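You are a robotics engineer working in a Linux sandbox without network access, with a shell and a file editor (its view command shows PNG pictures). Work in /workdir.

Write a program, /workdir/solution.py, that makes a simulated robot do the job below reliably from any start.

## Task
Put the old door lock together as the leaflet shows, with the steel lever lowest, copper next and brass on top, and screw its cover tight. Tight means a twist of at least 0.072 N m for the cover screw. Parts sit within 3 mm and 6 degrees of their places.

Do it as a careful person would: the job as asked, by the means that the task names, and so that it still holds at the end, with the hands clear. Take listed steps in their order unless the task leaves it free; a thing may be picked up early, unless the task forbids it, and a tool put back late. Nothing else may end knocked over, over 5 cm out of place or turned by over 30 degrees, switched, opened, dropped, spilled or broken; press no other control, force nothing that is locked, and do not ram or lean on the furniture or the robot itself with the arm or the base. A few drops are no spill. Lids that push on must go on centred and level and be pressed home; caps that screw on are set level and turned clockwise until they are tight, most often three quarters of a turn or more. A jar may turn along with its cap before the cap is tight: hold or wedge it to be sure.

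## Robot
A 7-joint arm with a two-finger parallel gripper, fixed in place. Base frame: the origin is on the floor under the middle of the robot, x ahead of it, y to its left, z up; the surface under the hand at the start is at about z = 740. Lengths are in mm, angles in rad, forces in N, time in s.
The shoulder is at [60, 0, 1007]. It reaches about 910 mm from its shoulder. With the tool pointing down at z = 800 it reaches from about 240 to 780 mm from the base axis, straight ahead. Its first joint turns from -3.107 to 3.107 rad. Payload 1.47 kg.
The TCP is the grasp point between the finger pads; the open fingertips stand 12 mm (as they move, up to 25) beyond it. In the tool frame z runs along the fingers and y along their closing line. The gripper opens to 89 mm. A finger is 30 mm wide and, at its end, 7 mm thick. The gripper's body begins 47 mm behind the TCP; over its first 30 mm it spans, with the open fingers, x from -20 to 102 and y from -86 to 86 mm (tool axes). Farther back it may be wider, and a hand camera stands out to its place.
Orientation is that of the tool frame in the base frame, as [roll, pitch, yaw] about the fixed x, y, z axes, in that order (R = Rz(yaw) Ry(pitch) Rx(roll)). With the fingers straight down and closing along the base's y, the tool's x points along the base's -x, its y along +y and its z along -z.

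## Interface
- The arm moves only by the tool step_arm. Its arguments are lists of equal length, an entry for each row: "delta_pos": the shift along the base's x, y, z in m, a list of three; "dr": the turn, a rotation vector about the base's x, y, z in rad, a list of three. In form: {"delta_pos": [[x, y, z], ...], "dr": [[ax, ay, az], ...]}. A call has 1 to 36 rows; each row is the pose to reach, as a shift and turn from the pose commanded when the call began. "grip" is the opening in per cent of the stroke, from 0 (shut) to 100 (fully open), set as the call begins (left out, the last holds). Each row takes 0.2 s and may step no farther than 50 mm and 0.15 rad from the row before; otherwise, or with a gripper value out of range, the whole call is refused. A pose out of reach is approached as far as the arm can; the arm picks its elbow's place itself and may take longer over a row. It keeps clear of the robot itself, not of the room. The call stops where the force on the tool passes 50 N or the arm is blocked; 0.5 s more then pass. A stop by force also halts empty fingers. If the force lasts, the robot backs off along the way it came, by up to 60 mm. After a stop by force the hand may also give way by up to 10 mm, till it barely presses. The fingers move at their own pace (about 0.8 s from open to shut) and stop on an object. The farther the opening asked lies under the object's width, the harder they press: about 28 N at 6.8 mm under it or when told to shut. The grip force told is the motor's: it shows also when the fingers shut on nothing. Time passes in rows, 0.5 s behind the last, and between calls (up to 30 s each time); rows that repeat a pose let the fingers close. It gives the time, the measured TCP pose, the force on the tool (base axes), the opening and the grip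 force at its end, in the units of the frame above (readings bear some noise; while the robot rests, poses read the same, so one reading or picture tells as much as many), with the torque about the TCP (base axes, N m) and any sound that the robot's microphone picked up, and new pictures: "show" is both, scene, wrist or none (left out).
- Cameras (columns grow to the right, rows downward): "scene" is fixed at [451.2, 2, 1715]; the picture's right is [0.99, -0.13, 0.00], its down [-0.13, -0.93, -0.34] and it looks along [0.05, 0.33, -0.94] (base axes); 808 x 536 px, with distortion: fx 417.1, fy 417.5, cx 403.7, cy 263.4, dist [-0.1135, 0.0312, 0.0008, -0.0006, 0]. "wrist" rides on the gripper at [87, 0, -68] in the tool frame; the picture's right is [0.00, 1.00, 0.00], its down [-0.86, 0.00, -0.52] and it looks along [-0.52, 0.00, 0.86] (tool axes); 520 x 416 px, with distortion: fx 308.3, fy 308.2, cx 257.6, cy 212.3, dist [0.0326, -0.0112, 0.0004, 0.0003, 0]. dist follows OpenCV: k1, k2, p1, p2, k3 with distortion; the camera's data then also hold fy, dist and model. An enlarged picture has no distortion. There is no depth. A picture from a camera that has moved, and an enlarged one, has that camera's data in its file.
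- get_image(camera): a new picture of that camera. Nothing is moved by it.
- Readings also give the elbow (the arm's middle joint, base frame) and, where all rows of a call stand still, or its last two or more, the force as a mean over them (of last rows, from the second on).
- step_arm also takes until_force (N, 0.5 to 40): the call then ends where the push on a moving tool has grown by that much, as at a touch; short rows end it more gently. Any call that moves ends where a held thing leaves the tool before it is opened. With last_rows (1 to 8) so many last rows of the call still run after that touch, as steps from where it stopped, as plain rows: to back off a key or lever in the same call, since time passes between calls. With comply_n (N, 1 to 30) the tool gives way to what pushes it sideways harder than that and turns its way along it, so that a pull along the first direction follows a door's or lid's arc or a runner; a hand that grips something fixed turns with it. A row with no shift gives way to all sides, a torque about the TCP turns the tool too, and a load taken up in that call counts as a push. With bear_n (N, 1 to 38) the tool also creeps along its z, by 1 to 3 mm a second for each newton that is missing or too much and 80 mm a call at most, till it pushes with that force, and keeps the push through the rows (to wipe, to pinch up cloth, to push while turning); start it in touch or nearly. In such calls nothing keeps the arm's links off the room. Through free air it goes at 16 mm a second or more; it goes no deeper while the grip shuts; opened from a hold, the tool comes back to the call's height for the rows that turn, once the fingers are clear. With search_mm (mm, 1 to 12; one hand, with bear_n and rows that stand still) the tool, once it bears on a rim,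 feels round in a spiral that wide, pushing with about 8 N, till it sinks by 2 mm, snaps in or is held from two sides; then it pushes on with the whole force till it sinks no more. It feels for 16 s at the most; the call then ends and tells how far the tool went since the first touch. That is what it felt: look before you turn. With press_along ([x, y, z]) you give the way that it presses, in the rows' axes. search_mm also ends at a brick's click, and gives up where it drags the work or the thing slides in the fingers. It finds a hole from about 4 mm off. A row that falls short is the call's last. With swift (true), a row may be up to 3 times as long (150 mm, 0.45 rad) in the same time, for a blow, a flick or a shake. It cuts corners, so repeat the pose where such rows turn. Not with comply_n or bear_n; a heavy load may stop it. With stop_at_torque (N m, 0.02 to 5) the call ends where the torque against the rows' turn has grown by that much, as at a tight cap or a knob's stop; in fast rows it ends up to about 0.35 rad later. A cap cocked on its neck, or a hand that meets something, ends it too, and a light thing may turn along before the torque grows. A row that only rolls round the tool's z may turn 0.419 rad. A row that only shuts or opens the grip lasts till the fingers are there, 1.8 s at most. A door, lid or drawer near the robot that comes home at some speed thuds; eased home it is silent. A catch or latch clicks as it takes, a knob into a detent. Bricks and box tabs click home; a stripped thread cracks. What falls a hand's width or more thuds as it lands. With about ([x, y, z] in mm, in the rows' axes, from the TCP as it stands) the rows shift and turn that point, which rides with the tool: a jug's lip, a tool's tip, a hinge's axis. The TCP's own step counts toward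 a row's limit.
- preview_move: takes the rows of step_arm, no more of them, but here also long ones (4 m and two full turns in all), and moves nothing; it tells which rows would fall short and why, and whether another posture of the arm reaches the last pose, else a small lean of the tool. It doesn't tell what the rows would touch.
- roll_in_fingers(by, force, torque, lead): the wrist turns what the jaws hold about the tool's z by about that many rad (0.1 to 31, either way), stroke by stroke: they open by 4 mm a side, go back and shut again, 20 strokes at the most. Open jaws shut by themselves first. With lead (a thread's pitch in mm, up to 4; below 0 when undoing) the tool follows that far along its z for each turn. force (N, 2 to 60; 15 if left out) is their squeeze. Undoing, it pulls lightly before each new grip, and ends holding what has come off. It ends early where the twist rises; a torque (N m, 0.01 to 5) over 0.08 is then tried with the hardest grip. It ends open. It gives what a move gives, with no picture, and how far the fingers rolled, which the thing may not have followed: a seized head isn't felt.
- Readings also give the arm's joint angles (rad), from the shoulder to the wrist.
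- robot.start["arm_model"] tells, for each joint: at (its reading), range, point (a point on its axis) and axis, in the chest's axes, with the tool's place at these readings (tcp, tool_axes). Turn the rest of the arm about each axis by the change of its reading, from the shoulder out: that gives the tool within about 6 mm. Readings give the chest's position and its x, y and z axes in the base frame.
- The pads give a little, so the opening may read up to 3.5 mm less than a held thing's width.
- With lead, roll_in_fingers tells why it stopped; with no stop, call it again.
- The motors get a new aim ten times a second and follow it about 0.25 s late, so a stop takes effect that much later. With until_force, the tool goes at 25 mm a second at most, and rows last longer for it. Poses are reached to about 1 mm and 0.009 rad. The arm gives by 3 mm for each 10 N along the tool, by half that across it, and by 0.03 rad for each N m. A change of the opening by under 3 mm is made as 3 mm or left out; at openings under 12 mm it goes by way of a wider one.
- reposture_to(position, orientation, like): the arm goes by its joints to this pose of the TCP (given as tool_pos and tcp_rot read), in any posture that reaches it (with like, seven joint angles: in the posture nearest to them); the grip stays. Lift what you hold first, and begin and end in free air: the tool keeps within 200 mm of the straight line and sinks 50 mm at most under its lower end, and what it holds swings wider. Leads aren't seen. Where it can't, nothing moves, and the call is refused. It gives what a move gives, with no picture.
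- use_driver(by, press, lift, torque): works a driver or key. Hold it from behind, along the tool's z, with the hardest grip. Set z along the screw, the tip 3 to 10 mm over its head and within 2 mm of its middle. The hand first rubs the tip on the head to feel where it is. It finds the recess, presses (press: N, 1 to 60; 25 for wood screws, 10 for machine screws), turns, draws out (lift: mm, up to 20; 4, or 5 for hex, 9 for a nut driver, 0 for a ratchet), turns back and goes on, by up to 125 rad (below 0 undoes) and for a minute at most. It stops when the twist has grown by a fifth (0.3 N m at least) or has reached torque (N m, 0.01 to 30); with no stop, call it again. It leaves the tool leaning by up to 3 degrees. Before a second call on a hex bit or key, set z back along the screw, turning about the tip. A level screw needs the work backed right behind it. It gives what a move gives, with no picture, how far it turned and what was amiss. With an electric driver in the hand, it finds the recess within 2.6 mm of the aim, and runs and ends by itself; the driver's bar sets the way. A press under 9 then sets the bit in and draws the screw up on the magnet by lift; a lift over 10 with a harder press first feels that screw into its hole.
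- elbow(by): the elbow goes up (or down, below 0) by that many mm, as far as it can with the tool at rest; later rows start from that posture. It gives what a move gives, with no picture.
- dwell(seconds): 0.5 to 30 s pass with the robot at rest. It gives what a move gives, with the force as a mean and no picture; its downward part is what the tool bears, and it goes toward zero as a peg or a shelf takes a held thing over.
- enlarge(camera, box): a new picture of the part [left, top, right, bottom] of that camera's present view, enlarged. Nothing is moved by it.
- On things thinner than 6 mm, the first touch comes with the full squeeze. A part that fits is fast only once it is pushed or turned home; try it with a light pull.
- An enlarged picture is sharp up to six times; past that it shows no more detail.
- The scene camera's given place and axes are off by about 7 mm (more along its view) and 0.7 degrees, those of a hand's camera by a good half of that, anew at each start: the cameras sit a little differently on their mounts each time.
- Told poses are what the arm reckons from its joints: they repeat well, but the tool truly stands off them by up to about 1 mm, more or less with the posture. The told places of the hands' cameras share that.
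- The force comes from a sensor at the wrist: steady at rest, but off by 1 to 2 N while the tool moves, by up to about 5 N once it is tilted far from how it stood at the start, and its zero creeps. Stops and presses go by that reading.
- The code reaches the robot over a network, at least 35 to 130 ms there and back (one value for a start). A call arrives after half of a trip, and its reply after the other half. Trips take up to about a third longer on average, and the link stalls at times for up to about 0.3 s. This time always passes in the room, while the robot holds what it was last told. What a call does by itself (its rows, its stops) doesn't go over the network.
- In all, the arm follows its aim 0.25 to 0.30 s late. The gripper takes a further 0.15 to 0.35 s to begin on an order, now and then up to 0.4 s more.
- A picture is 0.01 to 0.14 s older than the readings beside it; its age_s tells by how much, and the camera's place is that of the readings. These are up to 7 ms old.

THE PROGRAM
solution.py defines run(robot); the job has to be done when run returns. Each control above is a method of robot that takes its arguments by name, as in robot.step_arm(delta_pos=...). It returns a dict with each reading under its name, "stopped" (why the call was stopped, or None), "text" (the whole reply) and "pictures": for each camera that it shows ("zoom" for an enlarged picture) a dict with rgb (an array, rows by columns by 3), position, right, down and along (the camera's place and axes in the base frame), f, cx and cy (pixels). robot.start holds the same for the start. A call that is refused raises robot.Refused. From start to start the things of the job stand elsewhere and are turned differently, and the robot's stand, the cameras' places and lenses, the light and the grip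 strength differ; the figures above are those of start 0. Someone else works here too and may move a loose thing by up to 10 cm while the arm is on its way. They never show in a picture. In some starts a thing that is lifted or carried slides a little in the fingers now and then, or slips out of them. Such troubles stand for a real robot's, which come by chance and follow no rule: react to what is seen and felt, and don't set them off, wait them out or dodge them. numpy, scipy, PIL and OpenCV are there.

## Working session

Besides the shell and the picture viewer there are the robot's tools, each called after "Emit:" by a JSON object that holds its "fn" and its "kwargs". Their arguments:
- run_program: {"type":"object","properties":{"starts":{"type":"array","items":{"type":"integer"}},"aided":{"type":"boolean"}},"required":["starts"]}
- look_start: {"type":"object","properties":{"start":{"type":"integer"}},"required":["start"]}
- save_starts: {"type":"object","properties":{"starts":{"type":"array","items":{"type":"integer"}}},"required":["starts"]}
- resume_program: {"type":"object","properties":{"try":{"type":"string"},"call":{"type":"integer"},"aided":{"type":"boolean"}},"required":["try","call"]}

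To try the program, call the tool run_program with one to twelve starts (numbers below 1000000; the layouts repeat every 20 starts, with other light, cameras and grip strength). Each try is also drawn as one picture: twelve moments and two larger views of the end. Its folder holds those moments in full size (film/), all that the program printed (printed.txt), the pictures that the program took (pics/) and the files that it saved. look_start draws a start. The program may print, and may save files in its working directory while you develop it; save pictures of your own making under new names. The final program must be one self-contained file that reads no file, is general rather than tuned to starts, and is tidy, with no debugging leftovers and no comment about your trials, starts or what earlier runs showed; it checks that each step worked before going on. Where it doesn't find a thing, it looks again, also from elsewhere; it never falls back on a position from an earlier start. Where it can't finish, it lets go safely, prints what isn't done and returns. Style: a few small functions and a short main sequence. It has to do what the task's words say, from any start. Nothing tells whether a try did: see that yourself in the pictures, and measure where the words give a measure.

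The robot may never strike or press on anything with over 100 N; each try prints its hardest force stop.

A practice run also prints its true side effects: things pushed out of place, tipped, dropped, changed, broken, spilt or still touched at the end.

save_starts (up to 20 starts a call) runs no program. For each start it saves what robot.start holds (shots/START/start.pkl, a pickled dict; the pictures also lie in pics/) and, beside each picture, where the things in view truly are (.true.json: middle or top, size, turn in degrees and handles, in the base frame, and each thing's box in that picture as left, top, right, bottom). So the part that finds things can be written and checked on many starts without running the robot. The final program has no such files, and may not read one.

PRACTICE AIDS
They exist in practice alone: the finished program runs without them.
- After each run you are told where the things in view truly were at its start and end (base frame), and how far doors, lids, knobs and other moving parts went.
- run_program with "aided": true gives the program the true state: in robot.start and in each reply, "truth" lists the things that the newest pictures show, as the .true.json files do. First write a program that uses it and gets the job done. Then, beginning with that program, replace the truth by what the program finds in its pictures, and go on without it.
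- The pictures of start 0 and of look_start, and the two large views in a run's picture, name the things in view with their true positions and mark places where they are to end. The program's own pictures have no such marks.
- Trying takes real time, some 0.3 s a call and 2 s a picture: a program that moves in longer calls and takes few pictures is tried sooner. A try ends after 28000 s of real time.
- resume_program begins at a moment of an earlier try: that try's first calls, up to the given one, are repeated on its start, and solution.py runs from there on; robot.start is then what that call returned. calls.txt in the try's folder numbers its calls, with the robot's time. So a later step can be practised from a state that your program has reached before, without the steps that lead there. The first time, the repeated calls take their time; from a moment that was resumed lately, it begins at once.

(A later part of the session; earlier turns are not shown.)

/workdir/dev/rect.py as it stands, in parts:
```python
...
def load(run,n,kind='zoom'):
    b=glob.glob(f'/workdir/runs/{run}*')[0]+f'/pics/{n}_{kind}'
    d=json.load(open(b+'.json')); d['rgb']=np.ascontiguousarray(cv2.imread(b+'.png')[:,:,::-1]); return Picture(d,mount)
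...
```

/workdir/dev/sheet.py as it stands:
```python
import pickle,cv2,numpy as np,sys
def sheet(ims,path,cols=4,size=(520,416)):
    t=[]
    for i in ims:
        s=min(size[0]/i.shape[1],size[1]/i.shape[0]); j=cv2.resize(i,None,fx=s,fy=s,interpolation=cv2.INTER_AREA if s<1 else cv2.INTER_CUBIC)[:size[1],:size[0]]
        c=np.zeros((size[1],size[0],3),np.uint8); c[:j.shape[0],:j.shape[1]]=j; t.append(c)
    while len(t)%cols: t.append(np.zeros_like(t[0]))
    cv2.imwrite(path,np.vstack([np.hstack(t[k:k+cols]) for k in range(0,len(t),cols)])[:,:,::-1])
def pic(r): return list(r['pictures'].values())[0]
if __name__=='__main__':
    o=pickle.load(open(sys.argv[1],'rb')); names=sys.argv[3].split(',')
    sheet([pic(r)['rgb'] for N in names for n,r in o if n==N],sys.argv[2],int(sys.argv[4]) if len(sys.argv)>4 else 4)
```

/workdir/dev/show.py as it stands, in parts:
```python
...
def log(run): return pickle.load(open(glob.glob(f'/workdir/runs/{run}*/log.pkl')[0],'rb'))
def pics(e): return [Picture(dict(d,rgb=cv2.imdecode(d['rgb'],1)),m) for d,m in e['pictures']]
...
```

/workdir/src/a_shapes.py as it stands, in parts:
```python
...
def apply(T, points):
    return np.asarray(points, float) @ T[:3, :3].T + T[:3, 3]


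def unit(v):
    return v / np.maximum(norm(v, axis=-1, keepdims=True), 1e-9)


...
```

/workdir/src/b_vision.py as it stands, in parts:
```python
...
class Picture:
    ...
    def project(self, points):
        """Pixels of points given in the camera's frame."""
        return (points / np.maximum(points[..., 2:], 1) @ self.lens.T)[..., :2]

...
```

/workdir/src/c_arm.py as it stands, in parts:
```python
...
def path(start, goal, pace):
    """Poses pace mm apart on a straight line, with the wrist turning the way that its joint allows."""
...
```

View /workdir/runs/014_start0/film.png

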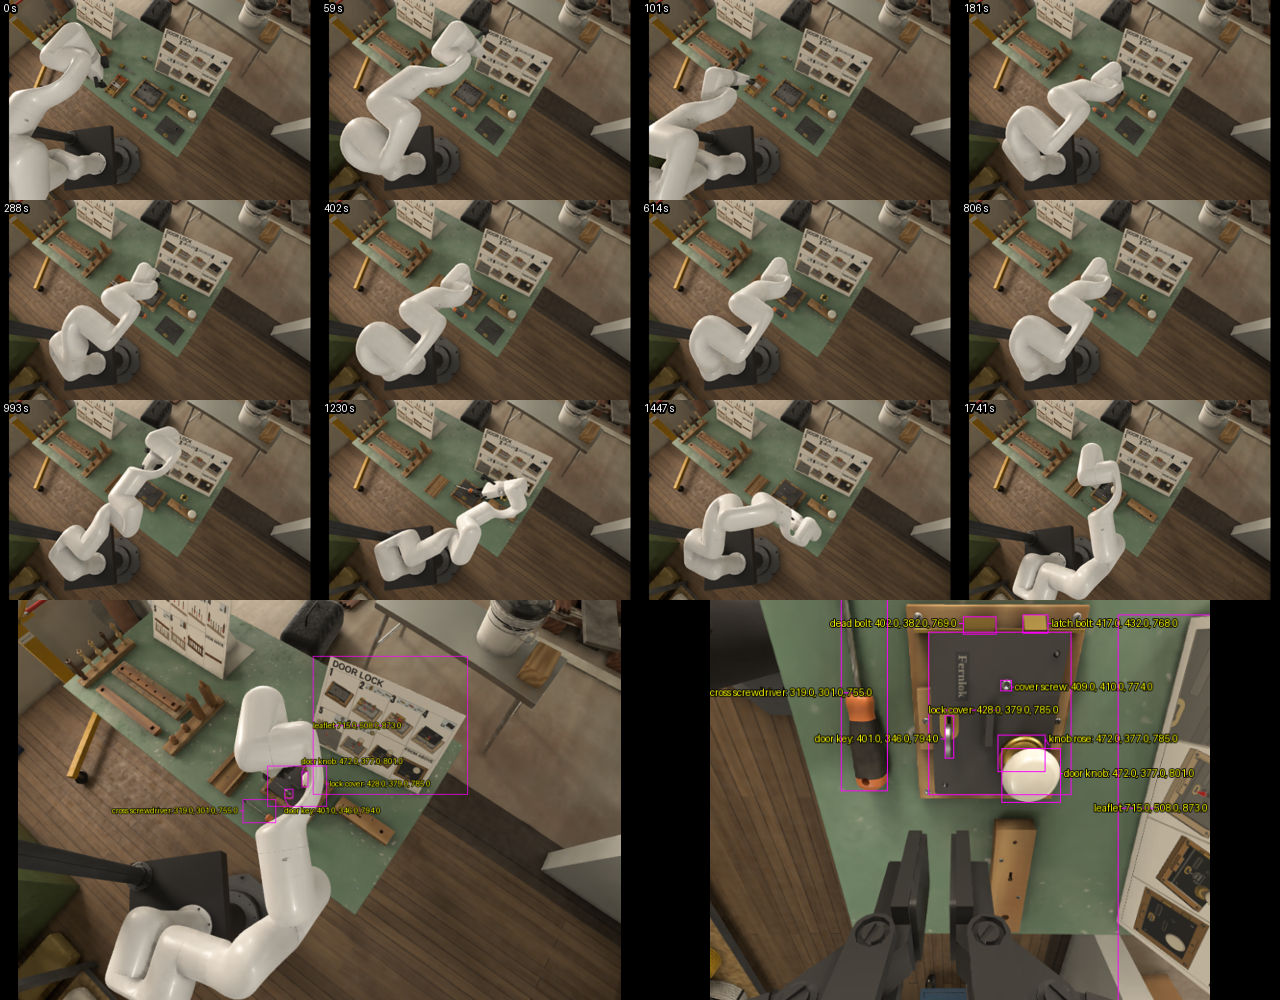

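```bash
cd /workdir; python3 - <<'E'
import sys
sys.path.insert(0,'/workdir/dev')
from show import *
L=pickle.load(open('runs/014_start4/log.pkl','rb'))
for n in (153,154,155):
    f=[P for k,P in L[n]['others'] if k=='FINGER']; print(n,norm(f[0][:3,3]-f[1][:3,3]))
E
tail -24 runs/014_start4/calls.txt | tr '\n' ';'; echo; awk '$2>520 && $2<560' runs/014_start0/calls.txt | tr '\n' ';'; echo; awk '$2>934 && $2<975' runs/014_start0/calls.txt | tr '\n' ';'; echo;  awk '$2>327 && $2<364' runs/014_start0/calls.txt | tr '\n' ';'; grep -v '^      \[' runs/014_start4/printed.txt | grep -v guess | cut -c1-150 | head -64; python3 -c "
import pickle;s=pickle.load(open('/workdir/shots/0/start.pkl','rb'));print(s['arm_model'])"
```

```text
153 8.699999999999969
154 13.599999999999909
155 13.600000000000032
246 435.3 s step_arm;247 436.6 s step_arm;248 437.8 s step_arm;249 439.0 s step_arm;250 440.4 s step_arm;251 441.7 s step_arm;252 448.0 s step_arm;253 450.2 s step_arm;254 452.3 s step_arm;255 452.4 s enlarge;256 454.4 s step_arm;257 457.2 s step_arm;258 457.3 s enlarge;259 458.7 s step_arm;260 459.9 s step_arm;261 461.2 s step_arm;262 462.4 s step_arm;263 463.6 s step_arm;264 465.1 s step_arm;265 466.8 s step_arm;266 467.6 s step_arm;267 469.9 s step_arm;268 471.9 s step_arm;269 476.1 s step_arm;
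308 521.3 s step_arm;309 523.1 s step_arm;310 524.3 s step_arm;311 525.5 s step_arm;312 526.7 s step_arm;313 527.9 s step_arm;314 529.1 s step_arm;315 531.3 s step_arm;316 534.1 s step_arm;317 536.5 s step_arm;318 539.3 s step_arm;319 541.5 s step_arm;320 545.1 s step_arm;321 548.1 s step_arm;322 551.0 s step_arm;323 553.2 s step_arm;324 556.0 s step_arm;325 558.2 s step_arm;
496 934.6 s step_arm;497 935.8 s step_arm;498 937.5 s step_arm;499 939.6 s step_arm;500 939.8 s enlarge;501 939.9 s enlarge;502 942.9 s step_arm;503 943.7 s step_arm;504 944.6 s step_arm;505 945.4 s step_arm;506 946.2 s step_arm;507 947.2 s step_arm;508 948.3 s step_arm;509 949.5 s step_arm;510 950.5 s step_arm;511 951.5 s step_arm;512 952.5 s step_arm;513 953.6 s step_arm;514 954.6 s step_arm;515 955.6 s step_arm;516 956.7 s step_arm;517 957.7 s step_arm;518 958.7 s step_arm;519 959.7 s step_arm;520 960.7 s step_arm;521 961.7 s step_arm;522 962.8 s step_arm;523 963.8 s step_arm;524 964.8 s step_arm;525 965.8 s step_arm;526 966.8 s step_arm;527 967.8 s step_arm;528 968.8 s step_arm;529 969.8 s step_arm;530 970.8 s step_arm;531 971.8 s step_arm;532 972.8 s step_arm;533 973.8 s step_arm;534 974.8 s step_arm;
177 327.2 s step_arm;178 327.3 s enlarge;179 329.7 s step_arm;180 332.8 s step_arm;181 332.9 s enlarge;182 334.8 s step_arm;183 334.8 s enlarge;184 336.2 s step_arm;185 337.4 s step_arm;186 338.6 s step_arm;187 341.0 s step_arm;188 343.2 s step_arm;189 343.3 s enlarge;190 347.4 s step_arm;191 347.5 s enlarge;192 347.6 s enlarge;193 350.4 s step_arm;194 351.7 s step_arm;195 352.9 s step_arm;196 354.1 s step_arm;197 355.3 s step_arm;198 356.7 s step_arm;199 358.1 s step_arm;200 359.4 s step_arm;201 361.6 s step_arm;202 363.6 s step_arm;203 363.7 s enlarge;   lowered -0.31 [0.18 0.43] t 53.1 F [-0.3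, -0.1, 0.7] M [0.0, 0.02, 0.01] w 14.3
calibrated [569.39 -34.74 761.9 ] -89.4 [-1.85 -3.08 -1.61] [-0.28 -0.01 -0.02]
  over [  0 170] 420
  over [-210  130] 300
    colour copper [114.  56.  26.] [0.49 0.23]
    colour copper [125.  61.  29.] [0.49 0.23]
  over [-210  -70] 300
    colour steel [125. 123. 111.] [0.98 0.89]
    colour brass [109.   88.5  41. ] [0.81 0.38]
    colour steel [119.  116.5 105. ] [0.98 0.88]
  over [   0 -140] 300
  over [240 -90] 300
  over [240 130] 300
  found screwdriver (array([433., -55., 754.]), -89)
  found hub (array([ 697., -227.,  751.]), 124)
  found dead bolt (array([635., 191., 749.]), -82)
  found latch bolt (array([693., 211., 749.]), -93)
  found steel lever (array([495., 185., 757.]), -89)
  found copper lever (array([557., 183., 757.]), -88)
  found brass lever (array([437., 184., 757.]), -89)
  found cover (array([ 469., -289.,  749.]), -77)
  found screw (array([ 608., -191.,  767.]), -89)
  found rose (array([ 787., -243.,  747.]), -90)
  found knob (array([ 609., -336.,  782.]), -89)
  found key (array([ 608., -256.,  778.]), -89)
== pick hub 130.8
   plan (0, 2, 5) lean [-0. -0.  0.] roll -128 clash [0, 0]
   lowered -0.09 [-0.05 -0.26] t 151.6 F [-0.1, 0.0, -0.1] M [0.01, -0.01, 0.01] w 30.7
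   held [-0.12  0.42 -0.46] [0.06 0.03 0.01] t 156.1 F [0.0, 0.0, -0.6] M [0.01, 0.01, 0.01] w 22.0
== put hub 156.1
   held [-0.88 -1.02 -0.22] [ 0.05 -0.01 -0.05] t 163.1 F [-0.1, 0.0, -0.5] M [0.01, 0.0, 0.01] w 22.0
   lowered 0.87 [ 0.55 -0.02] t 175.4 F [0.2, -0.2, 0.3] M [0.02, 0.01, 0.01] w 22.0
   check
== pick dead bolt 179.7
   plan (3, 0, -1) lean [ 0. -0.  0.] roll 82 clash [0, 0]
   lowered 0.38 [ 0.14 -0.82] t 195.1 F [0.3, -0.1, 0.8] M [0.07, 0.06, 0.0] w 29.4
   held [-0.09 -1.01 -0.23] [-0.15  0.12 -0.64] t 199.9 F [0.2, 0.0, -1.6] M [-0.04, 0.03, 0.01] w 20.1
== put dead bolt 199.9
   held [ 0.08 -0.12 -0.14] [0.07 0.01 0.06] t 204.8 F [-0.1, -0.1, -1.3] M [-0.03, 0.0, 0.01] w 20.1
   lowered 0.66 [-0.51  0.18] t 218.1 F [0.1, -0.1, 0.0] M [0.01, 0.0, 0.01] w 20.1
   check
== pick latch bolt 222.3
   plan (11, 0, 2) lean [ 0. -0.  0.] roll 71 clash [0, 7]
   lowered 0.08 [-0.52 -0.82] t 236.4 F [0.0, 0.0, 0.3] M [-0.01, 0.0, 0.02] w 14.3
   held [-0.68 -1.49  0.45] [ 0.08 -0.29 -0.65] t 241.0 F [-0.1, -0.2, -0.7] M [0.01, -0.01, 0.01] w 5.9
== put latch bolt 241.0
   held [ 0.47  0.03 -0.05] [-0.04  0.01 -0.02] t 245.8 F [-0.1, -0.2, -0.5] M [0.02, 0.0, 0.01] w 5.9
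   lowered 5.37 [0.5  0.28] t 257.7 F [-0.3, 0.0, 0.8] M [0.0, 0.01, 0.01] w 5.9
   check
== pick steel lever 261.7
   plan (-25, -0.7999999999999998, -1.5) lean [ 0. -0.  0.] roll 71 clash [0, 0]
   lowered 0.12 [-0.01  0.22] t 273.7 F [0.1, -0.3, 0.4] M [0.04, 0.04, 0.01] w 34.7
   held [-0.06 -0.92  0.25] [-0.01 -0.11 -0.88] t 278.4 F [0.2, -0.1, -0.3] M [0.01, 0.04, 0.01] w 25.7
== put steel lever 278.4
   held [-0.43 -0.51 -0.2 ] [-0.04  0.07 -0.13] t 282.6 F [-0.2, -0.2, 0.0] M [0.03, -0.01, 0.01] w 25.7
   lowered 0.82 [-0.38  0.01] t 294.7 F [-0.2, -0.2, 0.6] M [0.03, 0.02, 0.01] w 25.7
   check
== pick copper lever 298.9
   plan (-25, -1.3499999999999996, -1.5) lean [ 0. -0.  0.] roll 74 clash [0, 0]
   lowered 0.14 [-0.59  0.38] t 310.8 F [0.2, -0.1, 0.3] M [0.02, 0.04, 0.01] w 35.6
   held [-0.64 -0.11  0.14] [-0.   -0.16 -0.56] t 315.2 F [0.2, -0.1, 0.0] M [0.02, 0.04, 0.01] w 26.7
== put copper lever 315.2
   held [ 0.49  0.29 -0.06] [-0.04  0.06 -0.11] t 319.5 F [0.2, -0.3, 0.1] M [0.05, 0.04, 0.01] w 26.7
   lowered 0.44 [0.38 0.65] t 331.0 F [0.1, -0.3, 1.2] M [0.09, 0.0, 0.01] w 26.7
{'at': [1.09956, -0.23562, 0.00087, 1.9066, -0.00017, 1.47114, -2.04151], 'range': [[-3.05433, 3.05433], [-2.02458, 2.05949], [-3.05433, 3.05433], [-0.05236, 3.15905], [-3.05433, 3.05433], [-1.65806, 3.10669], [-3.05433, 3.05433]], 'point': [[60.0, 0.0, 0.0], [60.0, 0.0, 0.0], [28.9, -60.9, 284.9], [52.1, -15.4, 297.2], [210.1, 295.2, 340.0], [210.1, 295.2, 340.0], [244.6, 362.9, 242.9]], 'axis': [[0.0, 0.0, 1.0], [-0.891, 0.4541, 0.0], [-0.106, -0.208, 0.9724], [-0.8913, 0.4534, -0.0002], [0.4511, 0.8868, -0.1001], [-0.8913, 0.4534, -0.0004], [0.0001, -0.0007, -1.0]], 'slides': [False, False, False, False, False, False, False], 'tcp': [244.6, 362.8, 93.2], 'tool_axes': [[-1.0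, -0.0003, -0.0001], [-0.0003, 1.0, -0.0007], [0.0001, -0.0007, -1.0]]}
```

```bash
cd /workdir; awk '/== pick screwdriver 861/,/== pick screwdriver 1379/' runs/014_start0/printed.txt | grep -E 'DRIVER|SCREW|==' | cut -c1-130 | head -42; awk '/== pick screwdriver 1397/,/== put screwdriver 1467/' runs/014_start0/printed.txt | grep -E 'DRIVER|SCREW|==' | cut -c1-130 | head -14;  awk '/== pick screw 4/,/== pick screwdriver/' runs/014_start0/printed.txt | grep -E 'COVER|SCREW|==' | cut -c1-130; grep LEAF runs/014*/printed.txt
```

```text
== pick screwdriver 861.4
      [193] DRIVER fit 0.68 at [ -20. -132.   -9.] moved [-0.35 -0.41  0.15] [ 0.   -0.05 -0.05] 0.4s
      [194] DRIVER fit 0.68 at [ -21. -132.   -9.] moved [-0.2   0.13  0.17] [ 0.   -0.05  0.02] 0.2s
      [195] DRIVER fit 0.68 at [ -20. -133.   32.] moved [-0.1  -0.1   1.09] [-0.31  0.41 -0.34] 0.3s
      [196] DRIVER fit 0.68 at [ -20. -133.   32.] moved [ 0.39 -0.06  1.35] [-0.18 -1.31 -0.23] 0.8s
      [197] DRIVER fit 0.69 at [ -20. -133.   32.] moved [-0.02  0.01  0.17] [-0.03 -0.03 -0.01] 0.2s
== sweep 882.6
      [198] DRIVER fit 0.72 at [-37.  11. 156.] moved [0.15 1.79 0.25] [-0.02 -1.5  -0.05] 0.3s
      [199] DRIVER fit 0.66 at [-35.  14. 156.] moved [ 1.62  4.06 -0.41] [ 0.25 -5.31  0.19] 0.9s
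      [200] DRIVER fit 0.72 at [-37.  11. 156.] moved [0.   0.06 0.04] [ 0.01 -0.02  0.03] 0.2s
      [201] SCREW fit 0.00 at [-36.  10.  14.] moved [0. 0. 0.] [-0.  0.  0.] 0.0s
      [202] DRIVER fit 0.75 at [-37.  10. 135.] moved [-0.1   0.08  0.38] [ 0.02 -0.05  0.01] 0.3s
      [203] DRIVER fit 0.75 at [-38.  10. 135.] moved [-0.46 -0.37  1.01] [0.03 0.07 0.05] 0.9s
      [204] DRIVER fit 0.74 at [-37.  10. 135.] moved [-0.07 -0.05  0.11] [0.   0.18 0.02] 0.2s
      [205] SCREW fit 0.67 at [-37.   9.  14.] moved [-0.24 -0.65 -0.13] [ 0. -0. -0.] 0.1s
== put screwdriver 937.5
      [206] DRIVER fit 0.67 at [-40.   2. 150.] moved [-1.49 -0.77  0.58] [ 0.51 -0.56  0.59] 0.4s
      [207] DRIVER fit 0.63 at [-41.   5. 152.] moved [-2.75  1.67  2.05] [0.3  2.6  0.43] 1.0s
      [208] DRIVER fit 0.68 at [-40.   2. 150.] moved [-0.15  0.15 -0.  ] [-0.02 -0.19 -0.05] 0.2s
      [210] DRIVER fit 0.53 at [-30.  26. 131.] moved [-0.7   0.1  -0.08] [-0.01 -0.77 -0.14] 0.4s
      [211] DRIVER fit 0.56 at [-30.  26. 131.] moved [-0.33 -0.13 -0.21] [ 0.18 -2.98  0.  ] 1.1s
      [212] DRIVER fit 0.56 at [-30.  26. 131.] moved [ 0.07 -0.1  -0.08] [ 0.05 -0.2   0.01] 0.3s
      [214] DRIVER fit 0.50 at [ -4.  14. 109.] moved [0.28 0.31 0.08] [-0.03  0.27 -0.18] 0.4s
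      [215] DRIVER fit 0.50 at [ -3.  15. 110.] moved [0.31 0.99 1.26] [-0.12  2.2  -0.27] 1.1s
      [216] DRIVER fit 0.55 at [ -3.  15. 111.] moved [-0.01  0.03  0.04] [0.1  0.01 0.01] 0.3s
      [218] DRIVER fit 0.51 at [13.  1. 88.] moved [-0.3  -0.26  0.24] [ 0.57 -0.3   0.82] 0.3s
      [219] DRIVER fit 0.44 at [13.  2. 89.] moved [0.09 0.57 1.  ] [ 0.09 -0.77  0.15] 1.1s
      [220] DRIVER fit 0.53 at [12.  1. 88.] moved [-0.13  0.05 -0.01] [ 0.02 -0.17  0.12] 0.3s
== put screwdriver 1221.0
      [221] DRIVER fit 0.58 at [12.  2. 87.] moved [ 0.13  0.08 -0.57] [ 0.07 -0.53  0.16] 0.4s
      [222] DRIVER fit 0.58 at [12.  1. 84.] moved [-0.63 -1.15 -2.95] [ 0.21 -2.99  0.33] 0.9s
      [223] DRIVER fit 0.59 at [12.  1. 84.] moved [-0.06  0.02  0.07] [0.05 0.01 0.03] 0.3s
      [225] DRIVER fit 0.61 at [21. -7. 68.] moved [0.52 0.23 0.68] [ 0.12  0.69 -0.07] 0.4s
      [226] DRIVER fit 0.62 at [22. -7. 68.] moved [1.07 0.48 0.89] [ 0.18 -0.58  0.02] 1.0s
      [227] DRIVER fit 0.62 at [22. -7. 68.] moved [0.01 0.01 0.01] [ 0.14 -0.03 -0.  ] 0.3s
      [229] DRIVER fit 0.61 at [ 28. -13.  53.] moved [0.1  0.39 0.71] [ 0.07  1.22 -0.07] 0.4s
      [230] DRIVER fit 0.62 at [ 28. -13.  53.] moved [0.46 0.3  0.32] [-0.13 -0.02 -0.1 ] 0.9s
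      [231] DRIVER fit 0.63 at [ 28. -13.  53.] moved [ 0.03  0.01 -0.04] [0.1  0.02 0.02] 0.3s
== pick screwdriver 1379.5
== pick screwdriver 1397.8
      [235] DRIVER fit 0.53 at [ 36. -18.  42.] moved [-0.78  0.62 -0.08] [ 0.   -0.03 -0.37] 0.5s
      [236] DRIVER fit 0.50 at [ 36. -17.  42.] moved [ 0.34  0.27 -0.03] [ 0.   -0.02  0.04] 0.2s
      [237] DRIVER fit 0.55 at [ 36. -18.  79.] moved [ 0.62 -0.29 -1.81] [ 0.29 -1.48  0.34] 0.5s
      [238] DRIVER fit 0.53 at [ 35. -18.  77.] moved [-0.22 -1.08 -3.53] [ 0.34 -3.12  0.41] 1.2s
      [239] DRIVER fit 0.55 at [ 36. -18.  79.] moved [ 0.06 -0.03 -0.13] [ 0.01 -0.08  0.03] 0.4s
== put screwdriver 1416.7
      [240] DRIVER fit 0.57 at [ -21. -133.   11.] moved [-0.46  0.03 -0.31] [-0.04 -0.63 -0.02] 0.6s
      [241] DRIVER fit 0.60 at [ -23. -133.    7.] moved [-2.72 -0.17 -4.12] [ 0.11 -4.62  0.2 ] 1.3s
      [242] DRIVER fit 0.62 at [ -23. -133.    7.] moved [-0.04  0.   -0.03] [-0.02 -0.07  0.01] 0.2s
      [244] DRIVER fit 0.64 at [ -20. -132.   10.] moved [ 0.15  0.02 -0.26] [-0.01 -0.02  0.04] 0.3s
      [245] DRIVER fit 0.63 at [ -20. -132.   10.] moved [ 0.1   0.02 -0.27] [-0.04  0.35  0.03] 0.7s
      [246] DRIVER fit 0.64 at [ -20. -132.   10.] moved [0.02 0.01 0.1 ] [-0.03  0.22 -0.  ] 0.2s
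      [248] DRIVER fit 0.65 at [ -19. -132.   11.] moved [ 0.12 -0.04  0.13] [-0.09  0.52 -0.01] 0.6s
== pick screw 474.8
      [181] SCREW fit 0.71 at [155.  40.   5.] moved [-1.93 -0.26  0.01] [ 0.   -0.   -0.01] 0.1s
      [182] SCREW fit 0.70 at [155.  40.   5.] moved [ 0.2  -0.11  0.06] [0. 0. 0.] 0.1s
      [183] SCREW fit 0.70 at [156.  40.  46.] moved [ 0.09  0.04 -0.04] [-0.21 -0.37  0.  ] 0.1s
      [184] SCREW fit 0.78 at [157.  39.  45.] moved [ 0.79 -0.49 -1.14] [-1.1  -1.92  0.01] 0.2s
      [185] SCREW fit 0.79 at [157.  39.  45.] moved [ 0.03 -0.02 -0.02] [-0.03 -0.05 -0.  ] 0.1s
== put screw 490.9
      [186] SCREW fit 0.63 at [-37.  10.  37.] moved [0.1  0.09 0.04] [ 0.04 -0.    0.01] 0.1s
      [187] SCREW fit 0.65 at [-37.  10.  38.] moved [-0.79  0.65  1.62] [-0.12 -0.24  0.01] 0.2s
      [188] SCREW fit 0.62 at [-37.  10.  38.] moved [-0.04  0.15 -0.03] [-0.02 -0.04  0.  ] 0.1s
      [189] COVER fit 0.63 at [-0.  1. 24.] moved [ 0.22 -0.23 -0.15] [ 0.03 -0.02 -0.01] 0.2s
      [190] SCREW fit 0.74 at [-36.   9.  19.] moved [ 0.19 -0.04  0.17] [-0.07 -0.   -0.01] 0.1s
== run down 508.9
      [191] SCREW fit 0.72 at [-36.  10.  19.] moved [-0.26  0.13 -0.01] [-0. -0. -0.] 0.1s
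      [192] SCREW fit 0.75 at [-36.  10.  14.] moved [-0.   -0.01 -0.05] [-0. -0. -0.] 0.1s
== pick screwdriver 861.4
runs/014_start0/printed.txt:      [30] LEAFLET fit 0.85 at [113. 295. 112.] moved [112.64  -6.01   0.01] [-0.    0.    7.05] 0.3s
runs/014_start4/printed.txt:      [30] LEAFLET fit 0.78 at [-72. 266. 112.] moved [-72.02 -35.17  -0.  ] [-0.   -0.    0.47] 0.2s
```

```bash
cd /workdir; sed -i 's/def log(run): return pickle.load(open(glob.glob(f.\/workdir\/runs\/{run}\*\/log.pkl.)\[0\],.rb.))/def log(run): return pickle.load(open(sorted(glob.glob(f"\/workdir\/runs\/{run}\/log.pkl") or glob.glob(f"\/workdir\/runs\/{run}*\/log.pkl"))[0],"rb"))/' dev/show.py; python3 dev/show.py 014_start0 "197,204,211,215" 4
```

```text
(no output)
```

View /workdir/pics/a.png

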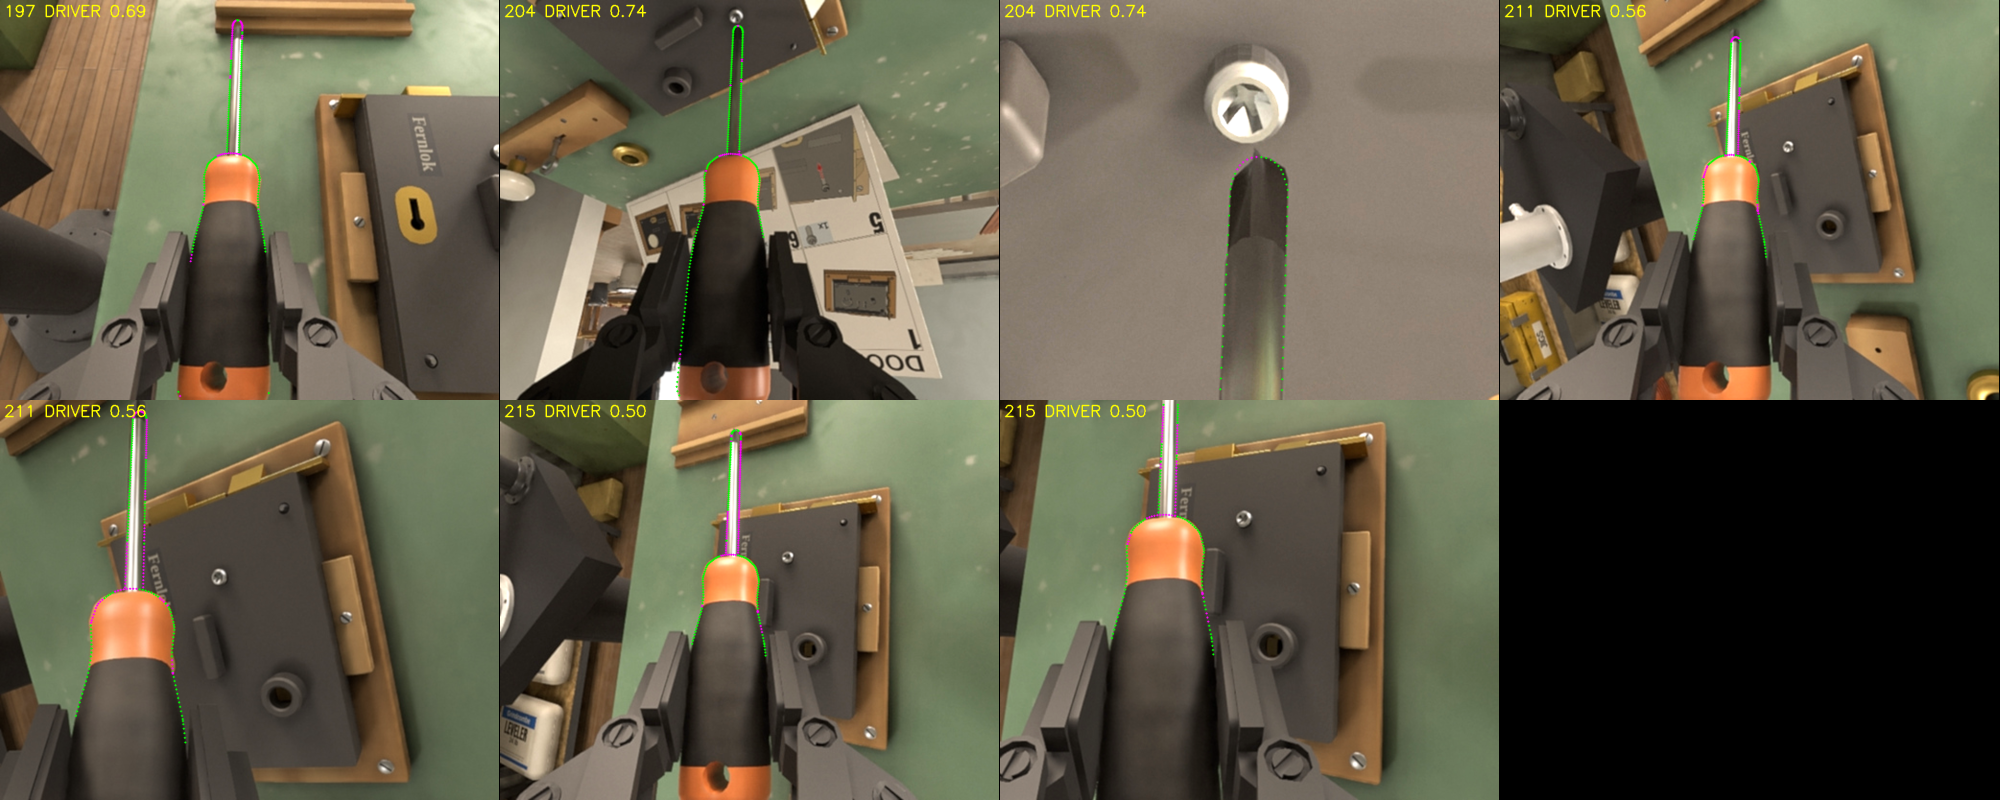

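```bash
cd /workdir; python3 - <<'E'
import sys
sys.path.insert(0,'/workdir/dev')
from show import *
prof=np.array([(1.8, 0), (5.2, 2), (6, 3.8), (6, 100),(12, 100.01), (20, 101.7), (24.3, 104.5), (26.3, 109.5), (24.4, 119), (25, 126), (30.3, 141),(32.2, 153), (33, 195), (27, 200), (14, 203.5)])
for run,n in ('014_start0',193),('014_start0',194),('014_start0',197),('014_start0',204),('013',1),('013',6):
    e=log(run)[n]
    for p in pics(e):
        T=e['R']; eye=apply(inv(T),p.camera[:3,3]); d=unit(eye*[0,1,1])
        x=np.arange(0,203,.25); r=np.interp(x,prof[:,1],prof[:,0])/2
        P=np.c_[x,0*x,0*x]+r[:,None]*d
        u=np.float32(p.project(apply(inv(p.camera)@T,P)))
        c=cv2.remap(p.rgb.astype(np.float32),u[None],None,cv2.INTER_LINEAR)[0]
        g=norm(c[4:]-c[:-4],axis=1); xs=x[2:-2]
        print(run,n,[(float(xs[(xs>a)&(xs<b)][g[(xs>a)&(xs<b)].argmax()]),int(g[(xs>a)&(xs<b)].max())) for a,b in ((6,30),(112,140),(160,198))])
E
```

```text
014_start0 193 [(15.75, 84), (125.75, 106), (192.75, 108)]
014_start0 194 [(15.75, 138), (125.75, 106), (192.75, 121)]
014_start0 197 [(18.25, 140), (126.25, 114), (195.5, 175)]
014_start0 204 [(29.0, 4), (126.25, 111), (196.25, 111)]
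014_start0 204 [(14.25, 9), (112.25, 0), (160.25, 0)]
013 1 [(15.75, 135), (126.25, 133), (192.5, 120)]
013 6 [(14.75, 3), (126.5, 141), (188.5, 269)]
013 6 [(29.0, 5), (112.25, 0), (160.25, 0)]
```

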